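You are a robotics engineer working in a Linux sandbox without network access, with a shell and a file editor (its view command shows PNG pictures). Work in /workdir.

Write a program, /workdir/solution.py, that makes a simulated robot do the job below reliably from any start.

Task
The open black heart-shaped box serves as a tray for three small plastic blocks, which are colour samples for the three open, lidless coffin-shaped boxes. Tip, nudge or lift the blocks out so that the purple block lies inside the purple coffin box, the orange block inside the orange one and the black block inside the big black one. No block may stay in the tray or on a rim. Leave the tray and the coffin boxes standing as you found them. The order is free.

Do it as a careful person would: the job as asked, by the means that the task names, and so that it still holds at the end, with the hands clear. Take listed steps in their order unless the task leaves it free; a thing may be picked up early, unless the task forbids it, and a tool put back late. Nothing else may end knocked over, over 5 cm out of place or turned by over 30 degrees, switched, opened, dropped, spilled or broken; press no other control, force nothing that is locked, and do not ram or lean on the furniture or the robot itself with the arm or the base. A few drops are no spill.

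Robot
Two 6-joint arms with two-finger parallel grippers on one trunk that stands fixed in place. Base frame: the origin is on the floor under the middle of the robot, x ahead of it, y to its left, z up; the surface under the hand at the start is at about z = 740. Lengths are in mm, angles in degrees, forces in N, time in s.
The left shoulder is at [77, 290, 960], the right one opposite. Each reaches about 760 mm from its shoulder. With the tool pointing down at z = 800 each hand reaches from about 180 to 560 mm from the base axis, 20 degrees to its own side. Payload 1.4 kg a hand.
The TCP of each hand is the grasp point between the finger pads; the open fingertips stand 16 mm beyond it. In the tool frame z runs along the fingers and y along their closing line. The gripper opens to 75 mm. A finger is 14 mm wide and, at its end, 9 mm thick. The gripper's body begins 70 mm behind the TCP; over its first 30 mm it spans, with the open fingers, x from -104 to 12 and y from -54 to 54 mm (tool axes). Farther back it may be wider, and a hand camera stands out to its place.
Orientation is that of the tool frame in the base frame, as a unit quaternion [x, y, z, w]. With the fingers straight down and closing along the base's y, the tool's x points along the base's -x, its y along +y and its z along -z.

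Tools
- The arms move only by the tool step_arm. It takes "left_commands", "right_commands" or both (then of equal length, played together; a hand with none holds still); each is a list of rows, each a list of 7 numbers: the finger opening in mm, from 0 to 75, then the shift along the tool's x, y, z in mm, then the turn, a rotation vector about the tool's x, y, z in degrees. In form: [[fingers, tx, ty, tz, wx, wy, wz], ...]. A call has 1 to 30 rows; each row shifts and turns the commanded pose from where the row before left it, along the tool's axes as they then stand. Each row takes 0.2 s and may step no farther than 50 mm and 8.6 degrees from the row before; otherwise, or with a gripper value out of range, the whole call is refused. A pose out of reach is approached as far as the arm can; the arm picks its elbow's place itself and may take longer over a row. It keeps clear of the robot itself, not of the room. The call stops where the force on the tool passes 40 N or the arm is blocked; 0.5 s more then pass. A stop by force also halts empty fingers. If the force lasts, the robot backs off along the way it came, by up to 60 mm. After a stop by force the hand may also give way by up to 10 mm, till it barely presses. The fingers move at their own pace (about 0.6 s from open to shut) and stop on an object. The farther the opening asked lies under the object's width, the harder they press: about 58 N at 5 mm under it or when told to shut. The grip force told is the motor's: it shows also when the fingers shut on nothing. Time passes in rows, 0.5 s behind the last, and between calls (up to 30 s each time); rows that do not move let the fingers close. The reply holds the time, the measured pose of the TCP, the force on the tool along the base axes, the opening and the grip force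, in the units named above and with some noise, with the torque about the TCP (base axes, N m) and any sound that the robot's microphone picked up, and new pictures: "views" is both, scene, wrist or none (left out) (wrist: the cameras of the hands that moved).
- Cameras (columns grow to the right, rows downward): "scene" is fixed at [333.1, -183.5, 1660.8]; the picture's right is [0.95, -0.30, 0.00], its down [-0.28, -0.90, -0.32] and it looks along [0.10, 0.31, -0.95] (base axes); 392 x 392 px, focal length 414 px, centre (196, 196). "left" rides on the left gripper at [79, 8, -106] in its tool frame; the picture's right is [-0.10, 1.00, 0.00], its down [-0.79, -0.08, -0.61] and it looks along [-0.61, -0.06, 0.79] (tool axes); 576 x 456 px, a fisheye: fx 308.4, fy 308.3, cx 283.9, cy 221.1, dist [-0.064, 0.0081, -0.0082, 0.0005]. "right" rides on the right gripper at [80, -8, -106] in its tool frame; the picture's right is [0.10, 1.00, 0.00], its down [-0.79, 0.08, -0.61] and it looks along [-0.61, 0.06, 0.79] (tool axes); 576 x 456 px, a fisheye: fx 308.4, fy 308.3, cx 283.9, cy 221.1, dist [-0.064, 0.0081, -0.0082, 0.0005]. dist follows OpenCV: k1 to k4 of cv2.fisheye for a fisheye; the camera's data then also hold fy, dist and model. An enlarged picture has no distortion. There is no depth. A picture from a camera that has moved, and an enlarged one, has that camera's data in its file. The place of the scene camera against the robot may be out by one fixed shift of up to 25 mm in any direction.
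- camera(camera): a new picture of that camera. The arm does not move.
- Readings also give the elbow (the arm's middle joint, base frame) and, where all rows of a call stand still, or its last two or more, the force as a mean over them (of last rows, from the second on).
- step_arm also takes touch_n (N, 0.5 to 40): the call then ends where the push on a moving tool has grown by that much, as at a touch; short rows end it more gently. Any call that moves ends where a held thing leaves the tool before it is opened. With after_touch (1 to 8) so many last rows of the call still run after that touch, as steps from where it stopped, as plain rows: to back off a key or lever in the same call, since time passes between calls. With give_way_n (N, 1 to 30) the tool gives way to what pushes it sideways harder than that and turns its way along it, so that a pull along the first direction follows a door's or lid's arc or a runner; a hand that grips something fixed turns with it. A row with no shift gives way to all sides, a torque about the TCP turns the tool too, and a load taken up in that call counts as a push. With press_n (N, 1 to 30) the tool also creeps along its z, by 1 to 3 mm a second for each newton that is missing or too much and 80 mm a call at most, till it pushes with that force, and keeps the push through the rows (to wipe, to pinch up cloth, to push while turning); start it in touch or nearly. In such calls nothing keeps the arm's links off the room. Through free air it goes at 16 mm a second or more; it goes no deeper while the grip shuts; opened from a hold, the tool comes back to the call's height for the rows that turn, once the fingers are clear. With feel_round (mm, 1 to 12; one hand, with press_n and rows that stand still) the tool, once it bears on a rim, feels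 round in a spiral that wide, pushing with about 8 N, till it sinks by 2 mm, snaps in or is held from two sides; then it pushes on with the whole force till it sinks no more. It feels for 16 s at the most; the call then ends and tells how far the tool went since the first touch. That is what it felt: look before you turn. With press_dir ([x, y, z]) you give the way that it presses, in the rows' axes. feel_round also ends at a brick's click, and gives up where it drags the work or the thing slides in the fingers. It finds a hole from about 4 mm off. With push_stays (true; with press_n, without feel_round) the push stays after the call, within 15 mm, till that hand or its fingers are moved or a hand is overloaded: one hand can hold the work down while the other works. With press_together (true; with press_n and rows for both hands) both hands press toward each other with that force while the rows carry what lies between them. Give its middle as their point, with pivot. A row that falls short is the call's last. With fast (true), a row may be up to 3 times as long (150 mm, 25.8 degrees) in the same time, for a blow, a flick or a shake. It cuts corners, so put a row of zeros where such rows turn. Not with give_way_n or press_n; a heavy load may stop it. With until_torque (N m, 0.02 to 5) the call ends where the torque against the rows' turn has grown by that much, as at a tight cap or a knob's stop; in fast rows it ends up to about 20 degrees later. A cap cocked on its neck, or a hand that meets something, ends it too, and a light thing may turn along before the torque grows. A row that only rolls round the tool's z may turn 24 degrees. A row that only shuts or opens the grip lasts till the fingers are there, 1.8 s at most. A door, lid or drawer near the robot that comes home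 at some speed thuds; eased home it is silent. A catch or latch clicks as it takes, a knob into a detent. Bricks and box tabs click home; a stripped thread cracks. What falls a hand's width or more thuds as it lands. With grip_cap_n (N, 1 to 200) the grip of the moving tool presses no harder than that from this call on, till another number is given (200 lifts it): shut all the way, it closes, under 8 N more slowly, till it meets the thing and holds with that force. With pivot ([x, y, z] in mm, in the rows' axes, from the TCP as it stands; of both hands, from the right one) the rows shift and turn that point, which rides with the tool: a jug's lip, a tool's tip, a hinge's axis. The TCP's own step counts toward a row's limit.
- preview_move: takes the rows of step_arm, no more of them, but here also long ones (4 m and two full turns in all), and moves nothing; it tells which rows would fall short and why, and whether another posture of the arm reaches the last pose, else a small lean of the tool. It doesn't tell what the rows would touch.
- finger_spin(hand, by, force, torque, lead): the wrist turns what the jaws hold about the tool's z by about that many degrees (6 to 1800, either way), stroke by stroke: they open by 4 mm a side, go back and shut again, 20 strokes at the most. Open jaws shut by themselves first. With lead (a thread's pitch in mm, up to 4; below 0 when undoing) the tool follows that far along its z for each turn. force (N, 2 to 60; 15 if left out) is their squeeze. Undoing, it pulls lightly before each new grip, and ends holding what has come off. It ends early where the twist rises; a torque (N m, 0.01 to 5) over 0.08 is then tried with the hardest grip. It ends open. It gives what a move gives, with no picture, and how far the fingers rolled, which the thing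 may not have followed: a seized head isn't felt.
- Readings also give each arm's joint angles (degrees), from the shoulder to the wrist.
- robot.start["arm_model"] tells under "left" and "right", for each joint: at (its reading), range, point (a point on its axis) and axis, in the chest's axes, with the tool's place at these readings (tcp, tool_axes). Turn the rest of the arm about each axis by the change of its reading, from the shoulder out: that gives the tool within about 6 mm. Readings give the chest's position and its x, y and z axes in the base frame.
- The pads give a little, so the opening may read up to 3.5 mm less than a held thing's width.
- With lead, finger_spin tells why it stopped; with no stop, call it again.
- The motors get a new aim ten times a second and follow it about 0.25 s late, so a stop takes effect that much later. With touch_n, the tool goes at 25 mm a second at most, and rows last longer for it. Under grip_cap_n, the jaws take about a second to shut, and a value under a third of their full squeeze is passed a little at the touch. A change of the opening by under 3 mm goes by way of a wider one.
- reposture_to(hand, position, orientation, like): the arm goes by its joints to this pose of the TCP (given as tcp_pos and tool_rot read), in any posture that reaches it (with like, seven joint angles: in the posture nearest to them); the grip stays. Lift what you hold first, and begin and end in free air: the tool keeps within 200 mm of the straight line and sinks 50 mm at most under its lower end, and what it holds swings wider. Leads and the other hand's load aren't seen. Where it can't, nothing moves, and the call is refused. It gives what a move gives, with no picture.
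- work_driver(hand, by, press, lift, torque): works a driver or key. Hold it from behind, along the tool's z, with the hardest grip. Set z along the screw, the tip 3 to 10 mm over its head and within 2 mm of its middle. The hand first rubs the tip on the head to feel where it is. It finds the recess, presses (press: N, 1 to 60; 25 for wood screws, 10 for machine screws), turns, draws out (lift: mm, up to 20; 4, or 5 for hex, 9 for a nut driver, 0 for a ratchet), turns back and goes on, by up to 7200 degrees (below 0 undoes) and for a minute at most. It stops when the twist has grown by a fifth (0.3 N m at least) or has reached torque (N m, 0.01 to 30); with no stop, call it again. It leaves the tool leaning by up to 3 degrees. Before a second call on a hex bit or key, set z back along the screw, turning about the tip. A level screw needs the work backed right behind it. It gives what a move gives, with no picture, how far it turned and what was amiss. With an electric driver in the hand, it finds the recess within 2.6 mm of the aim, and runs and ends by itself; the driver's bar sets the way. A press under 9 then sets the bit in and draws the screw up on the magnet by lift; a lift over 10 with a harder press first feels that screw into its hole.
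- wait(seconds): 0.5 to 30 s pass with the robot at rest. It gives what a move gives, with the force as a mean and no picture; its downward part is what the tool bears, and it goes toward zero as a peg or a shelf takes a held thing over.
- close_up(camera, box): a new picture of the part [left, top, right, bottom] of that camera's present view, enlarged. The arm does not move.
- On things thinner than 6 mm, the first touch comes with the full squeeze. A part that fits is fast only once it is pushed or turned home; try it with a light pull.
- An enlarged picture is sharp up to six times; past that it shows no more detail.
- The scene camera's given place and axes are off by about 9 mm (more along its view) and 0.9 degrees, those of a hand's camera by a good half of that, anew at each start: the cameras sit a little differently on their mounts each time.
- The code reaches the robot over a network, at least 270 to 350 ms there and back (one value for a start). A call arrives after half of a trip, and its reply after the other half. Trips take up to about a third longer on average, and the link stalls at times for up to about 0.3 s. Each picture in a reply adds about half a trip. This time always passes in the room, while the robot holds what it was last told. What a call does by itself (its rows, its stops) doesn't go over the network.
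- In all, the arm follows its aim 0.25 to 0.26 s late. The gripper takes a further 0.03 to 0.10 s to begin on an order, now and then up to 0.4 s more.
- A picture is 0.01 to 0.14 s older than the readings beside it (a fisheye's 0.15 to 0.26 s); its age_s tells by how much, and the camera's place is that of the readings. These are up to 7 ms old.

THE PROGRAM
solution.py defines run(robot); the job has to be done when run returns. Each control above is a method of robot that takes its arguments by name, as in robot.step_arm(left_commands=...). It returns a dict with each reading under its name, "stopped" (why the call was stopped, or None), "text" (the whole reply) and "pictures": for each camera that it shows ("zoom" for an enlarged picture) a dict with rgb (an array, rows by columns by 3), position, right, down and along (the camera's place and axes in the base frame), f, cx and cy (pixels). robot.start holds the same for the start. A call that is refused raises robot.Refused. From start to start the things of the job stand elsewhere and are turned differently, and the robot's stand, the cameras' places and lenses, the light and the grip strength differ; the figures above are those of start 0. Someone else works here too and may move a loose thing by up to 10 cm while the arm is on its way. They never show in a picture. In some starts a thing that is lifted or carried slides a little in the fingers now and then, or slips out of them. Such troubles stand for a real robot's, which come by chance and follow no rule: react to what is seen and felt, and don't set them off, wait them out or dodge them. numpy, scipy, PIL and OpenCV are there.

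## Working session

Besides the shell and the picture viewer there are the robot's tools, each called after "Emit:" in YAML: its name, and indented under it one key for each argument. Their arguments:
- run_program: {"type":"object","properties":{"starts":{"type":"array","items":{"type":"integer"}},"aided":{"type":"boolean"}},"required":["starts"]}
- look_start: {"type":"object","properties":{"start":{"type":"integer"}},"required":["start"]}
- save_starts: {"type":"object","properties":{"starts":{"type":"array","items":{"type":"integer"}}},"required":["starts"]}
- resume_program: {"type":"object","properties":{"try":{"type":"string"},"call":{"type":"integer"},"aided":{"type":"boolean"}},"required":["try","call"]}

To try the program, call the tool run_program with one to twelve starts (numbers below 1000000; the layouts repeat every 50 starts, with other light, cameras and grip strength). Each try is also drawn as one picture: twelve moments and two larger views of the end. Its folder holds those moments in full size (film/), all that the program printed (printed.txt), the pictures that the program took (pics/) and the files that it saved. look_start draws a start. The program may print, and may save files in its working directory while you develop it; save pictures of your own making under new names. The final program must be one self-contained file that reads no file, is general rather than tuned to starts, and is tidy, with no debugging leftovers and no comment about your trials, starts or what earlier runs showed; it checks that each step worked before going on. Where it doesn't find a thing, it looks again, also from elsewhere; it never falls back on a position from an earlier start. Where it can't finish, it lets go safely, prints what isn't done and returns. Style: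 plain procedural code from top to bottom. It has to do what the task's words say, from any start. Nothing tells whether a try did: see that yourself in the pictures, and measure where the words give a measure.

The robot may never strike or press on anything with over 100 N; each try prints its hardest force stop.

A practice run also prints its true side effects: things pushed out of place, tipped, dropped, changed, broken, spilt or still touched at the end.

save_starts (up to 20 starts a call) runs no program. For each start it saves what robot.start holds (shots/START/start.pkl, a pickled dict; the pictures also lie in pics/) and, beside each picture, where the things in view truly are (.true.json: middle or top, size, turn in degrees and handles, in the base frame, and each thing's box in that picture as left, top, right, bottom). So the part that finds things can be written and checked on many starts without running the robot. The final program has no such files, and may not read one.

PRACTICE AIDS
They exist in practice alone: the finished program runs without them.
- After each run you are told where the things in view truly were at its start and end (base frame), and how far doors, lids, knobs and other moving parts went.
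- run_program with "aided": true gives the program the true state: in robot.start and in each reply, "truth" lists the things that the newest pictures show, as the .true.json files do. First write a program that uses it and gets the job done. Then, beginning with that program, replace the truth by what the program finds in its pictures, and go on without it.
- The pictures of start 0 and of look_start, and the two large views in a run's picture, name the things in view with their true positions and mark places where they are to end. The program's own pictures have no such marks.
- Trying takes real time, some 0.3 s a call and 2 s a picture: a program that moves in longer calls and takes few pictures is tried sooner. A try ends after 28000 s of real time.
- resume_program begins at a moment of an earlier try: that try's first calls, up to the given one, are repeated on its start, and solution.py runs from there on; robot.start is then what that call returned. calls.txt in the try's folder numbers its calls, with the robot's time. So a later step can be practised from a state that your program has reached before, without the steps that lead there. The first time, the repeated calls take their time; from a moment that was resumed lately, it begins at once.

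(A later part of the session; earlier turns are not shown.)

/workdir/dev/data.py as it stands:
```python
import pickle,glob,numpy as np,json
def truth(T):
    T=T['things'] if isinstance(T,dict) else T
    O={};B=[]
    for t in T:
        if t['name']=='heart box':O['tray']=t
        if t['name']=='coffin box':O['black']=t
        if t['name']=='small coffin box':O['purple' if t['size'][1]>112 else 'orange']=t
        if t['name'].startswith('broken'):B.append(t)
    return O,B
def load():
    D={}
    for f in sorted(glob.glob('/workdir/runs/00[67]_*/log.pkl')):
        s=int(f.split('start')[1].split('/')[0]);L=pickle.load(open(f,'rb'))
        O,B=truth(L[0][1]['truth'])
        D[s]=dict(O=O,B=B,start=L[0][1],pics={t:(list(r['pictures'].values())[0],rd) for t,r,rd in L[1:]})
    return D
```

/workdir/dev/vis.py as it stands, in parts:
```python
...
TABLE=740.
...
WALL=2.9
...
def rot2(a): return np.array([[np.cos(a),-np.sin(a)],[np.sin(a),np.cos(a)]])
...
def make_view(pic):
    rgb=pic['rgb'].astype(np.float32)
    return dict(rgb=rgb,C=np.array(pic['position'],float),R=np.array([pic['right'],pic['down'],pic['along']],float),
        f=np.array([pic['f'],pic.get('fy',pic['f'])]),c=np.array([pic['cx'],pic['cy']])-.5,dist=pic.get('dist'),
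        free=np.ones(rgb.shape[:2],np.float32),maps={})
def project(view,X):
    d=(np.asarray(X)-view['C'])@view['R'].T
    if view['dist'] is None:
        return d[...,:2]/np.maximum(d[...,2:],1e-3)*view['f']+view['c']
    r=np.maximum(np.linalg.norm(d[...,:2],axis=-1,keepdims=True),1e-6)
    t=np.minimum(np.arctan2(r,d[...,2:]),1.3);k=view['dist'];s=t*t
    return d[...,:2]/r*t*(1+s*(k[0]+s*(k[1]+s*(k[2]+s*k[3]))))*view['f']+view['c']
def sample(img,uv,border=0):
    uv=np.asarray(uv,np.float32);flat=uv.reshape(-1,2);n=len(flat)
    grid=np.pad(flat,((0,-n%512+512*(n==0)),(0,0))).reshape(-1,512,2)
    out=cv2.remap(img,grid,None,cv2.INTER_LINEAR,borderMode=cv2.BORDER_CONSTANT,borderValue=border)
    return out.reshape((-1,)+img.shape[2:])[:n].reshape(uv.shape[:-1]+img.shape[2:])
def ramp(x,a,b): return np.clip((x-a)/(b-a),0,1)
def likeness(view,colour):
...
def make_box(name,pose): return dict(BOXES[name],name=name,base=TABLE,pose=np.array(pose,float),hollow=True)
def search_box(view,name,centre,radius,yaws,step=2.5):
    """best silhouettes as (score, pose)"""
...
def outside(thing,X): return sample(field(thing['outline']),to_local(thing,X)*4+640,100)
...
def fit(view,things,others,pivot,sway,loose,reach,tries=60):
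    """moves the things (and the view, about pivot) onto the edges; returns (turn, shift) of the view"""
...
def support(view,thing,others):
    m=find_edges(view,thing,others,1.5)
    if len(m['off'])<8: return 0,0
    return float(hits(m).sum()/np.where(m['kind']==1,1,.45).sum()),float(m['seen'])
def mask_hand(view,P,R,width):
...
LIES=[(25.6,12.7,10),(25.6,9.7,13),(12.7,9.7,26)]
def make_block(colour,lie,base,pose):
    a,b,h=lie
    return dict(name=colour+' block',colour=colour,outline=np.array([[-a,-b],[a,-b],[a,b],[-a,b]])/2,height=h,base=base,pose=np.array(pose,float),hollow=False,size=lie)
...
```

View /workdir/m.png

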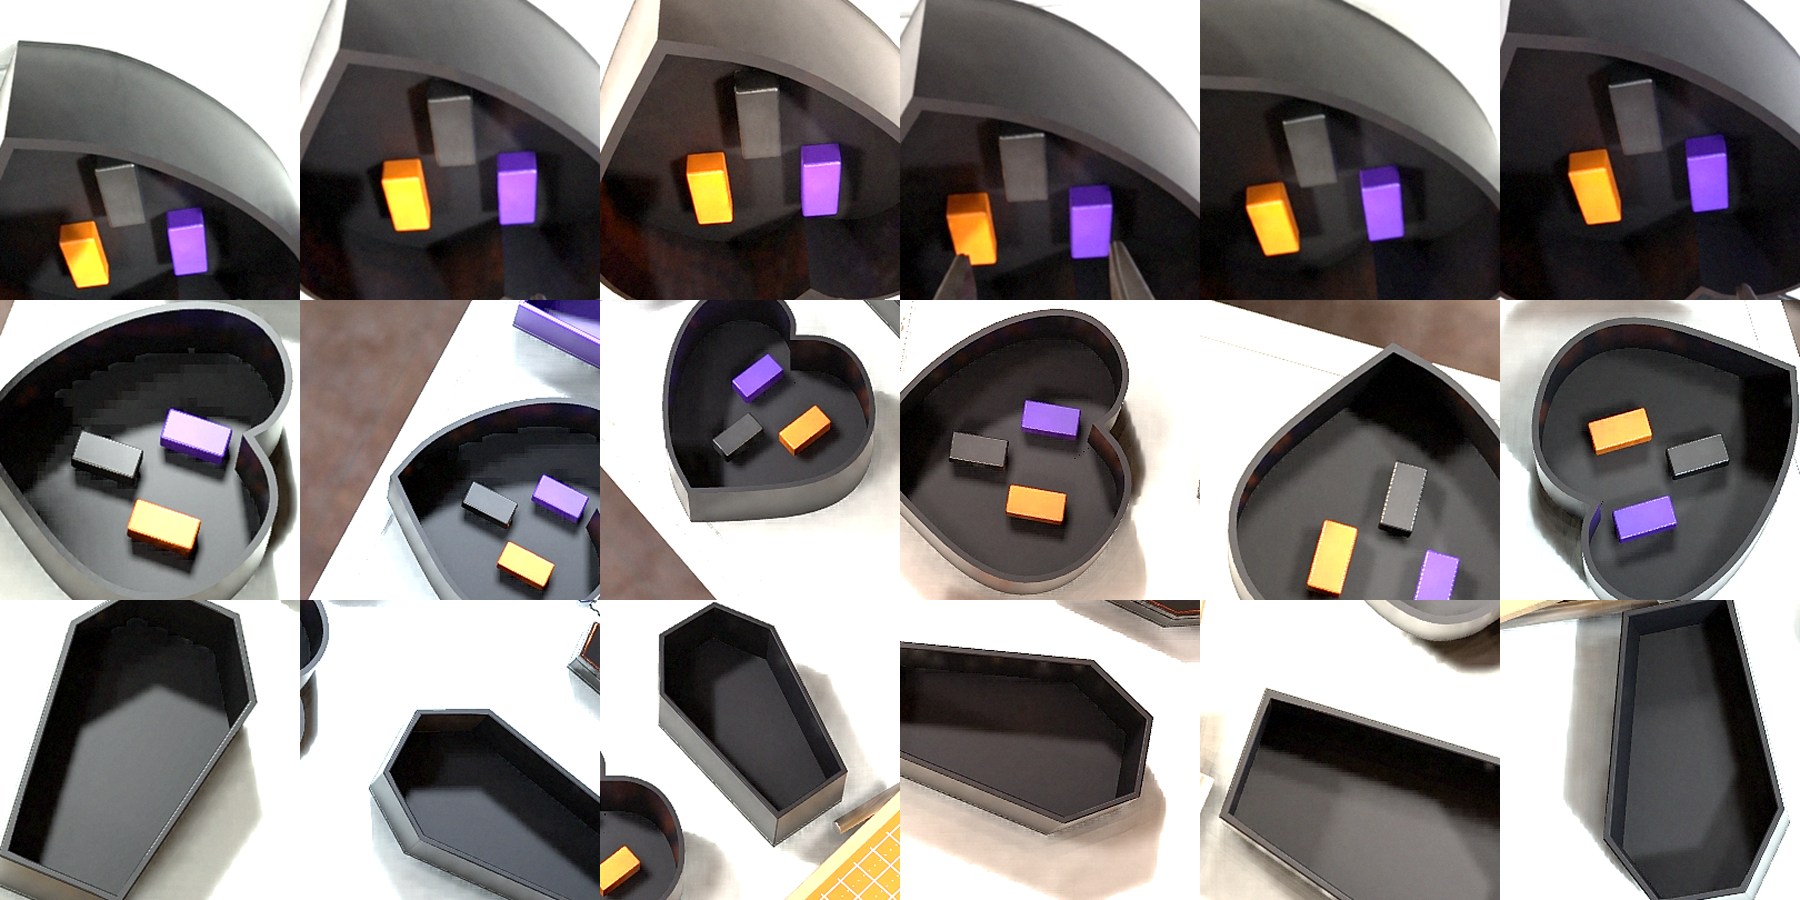

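```bash
cd /workdir/dev; cat > blk.py <<'E'
from vis import *
def in_sight(view,X,boxes):
    """1 where the camera sees the points X (all at one height) past the walls of the boxes and the hand."""
    C,z=view['C'],X.flat[2];seen=sample(view['free'],project(view,X))>.9
    for box in boxes:
        rim=TABLE+box['height']
        if z<rim and np.linalg.norm(box['pose'][:2]-X[...,:2].reshape(-1,2).mean(0))<170:
            low,high=outside(box,X),outside(box,X+(C-X)*(rim-z)/(C[2]-z))
            seen&=(np.minimum(low,high)>1)|(np.maximum(low,high)<-WALL-1)
    return np.float32(seen)
def tint(view,colour):
    if colour!='black': return likeness(view,colour)
    return ramp(likeness(view,'black'),0,.25)*(1-likeness(view,'orange'))*(1-likeness(view,'purple'))
def search_block(view,colour,base,centre,radius,boxes,holder=None,step=.6):
    shade=np.log(cv2.GaussianBlur(view['rgb'],(0,0),.6)+14);dark=holder is not None and holder['colour']=='black'
    layers=np.dstack([shade,tint(view,colour)])
    n=int((radius+16)/step);grid=np.stack(np.meshgrid(*[np.arange(-n,n+1)*step]*2),-1);best=dict(score=0)
    for size in LIES:
        X=np.dstack([grid+centre[:2],np.full(grid.shape[:2],base+size[2])])
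        plan=sample(layers,project(view,X));sight=in_sight(view,X,boxes)
        room=np.float32(np.ones_like(sight) if holder is None else outside(holder,X)<1.5-WALL-size[1]/2)
        if (plan[...,3]*sight*room).sum()*step**2<30: continue
        for yaw in np.arange(0,180,6):
            M=cv2.getRotationMatrix2D((n,n),float(yaw),1)
            img,seen,free=(cv2.warpAffine(a,M,sight.shape) for a in(plan,sight,room))
            sides=[]
            for axis in(0,1):
                length,half=int((size[axis]-3)/step)|1,size[1-axis]/2/step;window=(length,1) if axis==0 else (1,length)
                both=np.roll(seen,1,axis)*np.roll(seen,-1,axis);share=cv2.blur(both,window)
                rise=cv2.blur((np.roll(img[...,:3],-1,axis)-np.roll(img[...,:3],1,axis))*both[...,None],window)/(share[...,None]+.05)
                level=rise.sum(2)/3 if dark else np.sqrt((rise**2).sum(2)/3)
                for sign in(1,-1):
                    jump=np.maximum(sign*level,0)**2 if dark else level**2
                    power=share*jump/(jump+.09**2)+(1-share)*.3
                    sides.append(np.roll(power,sign*round(half),axis))
            face=(int((size[0]-4)/step)|1,int((size[1]-4)/step)|1);grey=img[...,:3].sum(2)/3
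            share=cv2.blur(seen,face);mean,square,hue=(cv2.blur(a*seen,face)/(share+1e-3) for a in(grey,grey**2,img[...,3]))
            score=np.prod(sides,0)**.25*ramp(share,.2,.7)*ramp(hue,.2,.6)*ramp(square-mean**2,.25**2,.06**2)*free
            i,j=np.unravel_index(score.argmax(),score.shape)
            if score[i,j]>best['score']:
                a=np.radians(yaw);best=dict(make_block(colour,size,base,[*(centre[:2]+rot2(a)@grid[i,j]),a]),score=float(score[i,j]))
    return best
E
cat > t6.py <<'E'
from blk import *
from data import *
import os
np.set_printoptions(precision=1,suppress=True,linewidth=170)
def pose(rd): return np.array(rd['left_tcp_pos']),Rot.from_quat(rd['left_tool_rot']).as_matrix()
if not os.path.exists('fits.pkl'):
  D=load();F=[]
  for s,d in D.items():
    t=d['O']['tray'];B=sorted(d['B'],key=lambda b:(np.array(b['centre'][:2])-t['centre'][:2])@rot2(np.radians(t['yaw']))[:,0])
    BT=dict(zip(['purple','black','orange'],B))
    for tag,main in[('survey','tray'),('hover','tray'),('low','tray'),('scene_tray','tray'),('scene_black','black'),('scene_purple','purple'),('scene_orange','orange'),('over_purple','purple'),('over_black','black')]:
        T={k:make_box(k,[*t['centre'][:2],np.radians(t['yaw'])]) for k,t in d['O'].items()};A=list(T.values())
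        if tag not in d['pics']: continue
        pic,rd=d['pics'][tag];v=make_view(pic);P,R=pose(rd)
        if tag.startswith('scene'):
            p=search_box(v,main,T[main]['pose'][:2],55,[T[main]['pose'][2]])[0][1];v['C'][:2]+=T[main]['pose'][:2]-p[:2]
            fit(v,[T[main]],A,np.r_[T[main]['pose'][:2],740],(.5,15),(.01,1),14);z=v
        else:
            mask_hand(v,P,R,rd['left_gripper_width'])
            E,dd=fit(v,A,A,P,(3,12),(.5,.5),20,200);P=P+dd
            if tag=='survey': z=v
            else:
              z=make_view(d['pics'][tag+'_z'][0]);z['C'],z['R']=v['C'].copy(),v['R'].copy();mask_hand(z,P,E@R,rd['left_gripper_width'])
              fit(z,A,A,P,(.5,2),(.5,.5),3,10)
        z['maps']={};z['rgb']=np.uint8(z['rgb']);z['free']=np.uint8(z['free'])
        F.append((s,tag,main,T,BT,z))
  pickle.dump(F,open('fits.pkl','wb'))
for s,tag,main,T,BT,z in pickle.load(open('fits.pkl','rb')):
        z['rgb']=np.float32(z['rgb']);z['free']=np.float32(z['free']);A=list(T.values())
        sp=support(z,T[main],A)[0]
        if sp<.5: continue
        o='%d %-12s %.2f'%(s,tag,sp);t1=time.time()
        for c in(BT if main=='tray' else [main]):
            b=search_block(z,c,743,T[main]['pose'][:2],55,A,T[main])
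            o+=' | %s %.2f'%(c[:2],b['score'])
            if main=='tray' and b['score']:o+=' h%d %s %.0f'%(b['height'],b['pose'][:2]-BT[c]['centre'][:2],(np.degrees(b['pose'][2])-BT[c]['yaw']+90)%180-90)
        print(o,'%.1f'%(time.time()-t1))
E
OMP_NUM_THREADS=1 python t6.py
```

```text
27 low          0.91 | pu 0.70 h10 [-0.4 -0.1] -6 | bl 0.62 h10 [ 0.  -0.4] 6 | or 0.71 h26 [-33.7   7.5] -90 7.0
27 scene_tray   0.78 | pu 0.64 h10 [-0.2 -0.4] 0 | bl 0.66 h10 [-0.2 -0.8] 0 | or 0.63 h10 [-0.2 -0.6] 0 7.0
27 scene_black  0.87 | bl 0.19 2.4
27 scene_purple 0.95 | pu 0.44 2.2
27 scene_orange 1.02 | or 0.44 2.1
27 over_black   0.93 | bl 0.26 2.4
0 survey       0.82 | pu 0.60 h10 [0.2 0.7] 3 | bl 0.57 h10 [-0.4  0.8] 3 | or 0.58 h10 [-0.5  0.4] 3 7.3
0 hover        0.86 | pu 0.68 h10 [-0.5  1.4] -3 | bl 0.69 h10 [-0.7  1.3] 3 | or 0.68 h10 [-0.7  1. ] 3 7.6
0 low          0.88 | pu 0.62 h26 [-19.8  18.7] -33 | bl 0.57 h10 [-0.9  0.6] 3 | or 0.63 h26 [-16.4  22.3] -27 7.3
0 scene_tray   0.81 | pu 0.66 h10 [ 0.2 -0.1] 3 | bl 0.71 h10 [-0.4  0.8] 3 | or 0.64 h10 [-1.  -0.2] -3 7.3
0 scene_black  0.84 | bl 0.27 2.3
0 scene_purple 0.97 | pu 0.45 2.2
0 scene_orange 1.00 | or 0.52 2.3
0 over_purple  0.92 | pu 0.48 2.3
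0 over_black   0.90 | bl 0.22 2.6
14 survey       0.82 | pu 0.61 h10 [ 0.  -0.5] -3 | bl 0.65 h10 [-0.7 -0.1] -3 | or 0.63 h10 [-0.2  0.6] -3 7.3
14 hover        0.92 | pu 0.68 h10 [-0.5 -0. ] -3 | bl 0.72 h10 [-1.2 -0.5] -3 | or 0.70 h10 [-0.3  0.7] -3 6.8
14 low          0.95 | pu 0.61 h26 [-20.4  15.9] -39 | bl 0.64 h10 [-0.8 -1. ] -3 | or 0.58 h26 [-16.5  21.1] -33 7.6
14 scene_tray   0.90 | pu 0.70 h10 [ 0.2 -0.3] 3 | bl 0.75 h10 [-0.8 -0.7] 3 | or 0.69 h10 [-0.   0.1] 3 7.5
14 scene_black  0.99 | bl 0.15 2.4
14 scene_purple 1.04 | pu 0.35 2.4
14 scene_orange 0.98 | or 0.32 2.5
14 over_purple  0.98 | pu 0.43 2.6
14 over_black   0.94 | bl 0.34 2.8
33 low          0.90 | pu 0.71 h10 [-1.2 -0.1] -3 | bl 0.72 h10 [-1.5 -0.1] -3 | or 0.64 h10 [-1.4  0.5] 3 8.3
33 scene_tray   0.88 | pu 0.71 h10 [ 0.2 -0.3] 3 | bl 0.76 h10 [-0.8 -0.7] 3 | or 0.70 h10 [-0.   0.1] 3 7.8
33 scene_black  0.85 | bl 0.28 2.3
33 scene_purple 0.94 | pu 0.33 2.0
33 scene_orange 1.03 | or 0.33 2.2
33 over_purple  0.99 | pu 0.32 2.2
5 survey       0.79 | pu 0.58 h10 [-0.4 -0.4] 3 | bl 0.58 h10 [-1.  -0.3] 3 | or 0.58 h10 [-0.7 -0.1] 3 7.1
5 hover        0.86 | pu 0.71 h10 [-0.3  0.1] -3 | bl 0.72 h10 [-0.9 -0.5] 3 | or 0.69 h10 [-0.6  0.4] -3 6.8
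5 low          0.87 | pu 0.58 h13 [-3.6  2.6] -9 | bl 0.62 h10 [-0.9 -0.4] 3 | or 0.62 h26 [-15.3  22.7] -45 6.8
5 scene_tray   0.85 | pu 0.67 h10 [ 0.2 -0.6] -3 | bl 0.71 h10 [-0.4 -1.1] 3 | or 0.66 h10 [-0.4 -0.4] 3 6.8
5 scene_black  0.92 | bl 0.19 2.4
5 scene_purple 1.02 | pu 0.49 2.3
5 scene_orange 1.01 | or 0.40 2.3
5 over_purple  0.91 | pu 0.41 2.3
5 over_black   0.92 | bl 0.20 2.6
8 survey       0.82 | pu 0.61 h10 [ 0.1 -0.3] 3 | bl 0.59 h10 [-0.5 -0.3] 3 | or 0.62 h10 [-0.2 -0. ] 3 8.4
8 hover        0.87 | pu 0.72 h10 [-0.7  0.3] -3 | bl 0.72 h10 [-0.9  0.2] 3 | or 0.71 h10 [-1.   0.9] 3 8.8
8 low          0.87 | pu 0.64 h13 [-3.7  2.6] -15 | bl 0.64 h10 [-1.  -0.6] 3 | or 0.66 h26 [-14.1  22.1] -39 8.8
8 scene_tray   0.81 | pu 0.70 h10 [ 0.2 -0.6] -3 | bl 0.76 h10 [ 0.  -0.6] 3 | or 0.69 h10 [-0.   0.1] 3 8.7
8 scene_black  0.88 | bl 0.15 2.9
8 scene_purple 1.02 | pu 0.37 2.7
8 scene_orange 1.04 | or 0.31 2.7
8 over_purple  0.98 | pu 0.36 2.8
8 over_black   0.91 | bl 0.34 3.0
```

```bash
cd /workdir/dev; python - <<'E'
s=open('blk.py').read()
s=s.replace("cv2.blur(a*seen,face)/(share+1e-3)","cv2.blur(a*seen,face)/np.maximum(share,1e-3)")
s=s.replace("""        if (plan[...,3]*sight*room)""","""        foot=X-[0,0,size[2]-2];room*=1-.6*in_sight(view,foot,boxes)*ramp(sample(layers[...,3],project(view,foot)),.4,.1)
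        if (plan[...,3]*sight*room)""")
s=s.replace("ramp(square-mean**2,.25**2,.06**2)*free","ramp(square-mean**2,.2**2,.05**2)*free*(1 if size[2]<20 else .85)")
s=s.replace("(1-share)*.3","(1-share)*.15")
open('blk.py','w').write(s)
E
OMP_NUM_THREADS=1 python t6.py | grep -v -e survey -e scene_tray
```

```text
27 low          0.91 | pu 0.96 h10 [-0.4 -0.1] -6 | bl 0.76 h10 [ 0.  -0.4] 6 | or 0.52 h10 [-0.7 -0.3] 0 8.8
27 scene_black  0.87 | bl 0.19 2.9
27 scene_purple 0.95 | pu 0.46 2.8
27 scene_orange 1.02 | or 0.48 2.8
27 over_black   0.93 | bl 0.23 3.0
0 hover        0.86 | pu 0.97 h10 [-0.1  1.2] 3 | bl 0.89 h10 [-0.7  1.3] 3 | or 0.97 h10 [-0.7  1. ] 3 9.4
0 low          0.88 | pu 0.74 h26 [-19.3  18.9] -39 | bl 0.68 h10 [-0.9  0.6] 3 | or 0.73 h10 [-1.5  0.5] -3 9.3
0 scene_black  0.84 | bl 0.24 3.1
0 scene_purple 0.97 | pu 0.47 2.9
0 scene_orange 1.00 | or 0.49 2.4
0 over_purple  0.92 | pu 0.47 2.9
0 over_black   0.90 | bl 0.18 3.1
14 hover        0.92 | pu 0.98 h10 [-0.4 -0.6] 3 | bl 0.93 h10 [-1.2 -0.5] -3 | or 0.98 h10 [-0.7  0.5] 3 9.3
14 low          0.95 | pu 0.73 h13 [-4.2  2.2] -15 | bl 0.80 h10 [-0.8 -1. ] -3 | or 0.74 h10 [-1.   0.1] 3 8.2
14 scene_black  0.99 | bl 0.14 2.9
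14 scene_purple 1.04 | pu 0.32 3.3
14 scene_orange 0.98 | or 0.28 2.7
14 over_purple  0.98 | pu 0.43 2.6
14 over_black   0.94 | bl 0.27 2.6
33 low          0.90 | pu 0.97 h10 [-1.2 -0.1] -3 | bl 0.90 h10 [-1.5 -0.1] -3 | or 0.84 h10 [-1.4  0.5] 3 9.3
33 scene_black  0.85 | bl 0.29 2.5
33 scene_purple 0.94 | pu 0.33 2.3
33 scene_orange 1.03 | or 0.30 2.1
33 over_purple  0.99 | pu 0.30 2.3
5 hover        0.86 | pu 0.97 h10 [-0.3  0.1] -3 | bl 0.91 h10 [-0.9 -0.5] 3 | or 0.96 h10 [-0.6  0.4] -3 7.8
5 low          0.87 | pu 0.79 h13 [-3.6  2.6] -9 | bl 0.76 h10 [-0.9 -0.4] 3 | or 0.38 h13 [-4.5  4.5] -21 7.7
5 scene_black  0.92 | bl 0.20 2.6
5 scene_purple 1.02 | pu 0.49 2.4
5 scene_orange 1.01 | or 0.39 2.3
5 over_purple  0.91 | pu 0.39 2.5
5 over_black   0.92 | bl 0.14 2.6
8 hover        0.87 | pu 0.97 h10 [-0.3  0.2] 3 | bl 0.89 h10 [-0.9  0.2] 3 | or 0.97 h10 [-1.   0.9] 3 8.2
8 low          0.87 | pu 0.86 h13 [-3.7  2.6] -15 | bl 0.77 h10 [-1.  -0.6] 3 | or 0.81 h13 [-2.6  4. ] 15 8.0
8 scene_black  0.88 | bl 0.12 2.5
8 scene_purple 1.02 | pu 0.33 2.3
8 scene_orange 1.04 | or 0.34 2.0
8 over_purple  0.98 | pu 0.35 2.1
8 over_black   0.91 | bl 0.29 2.4
```

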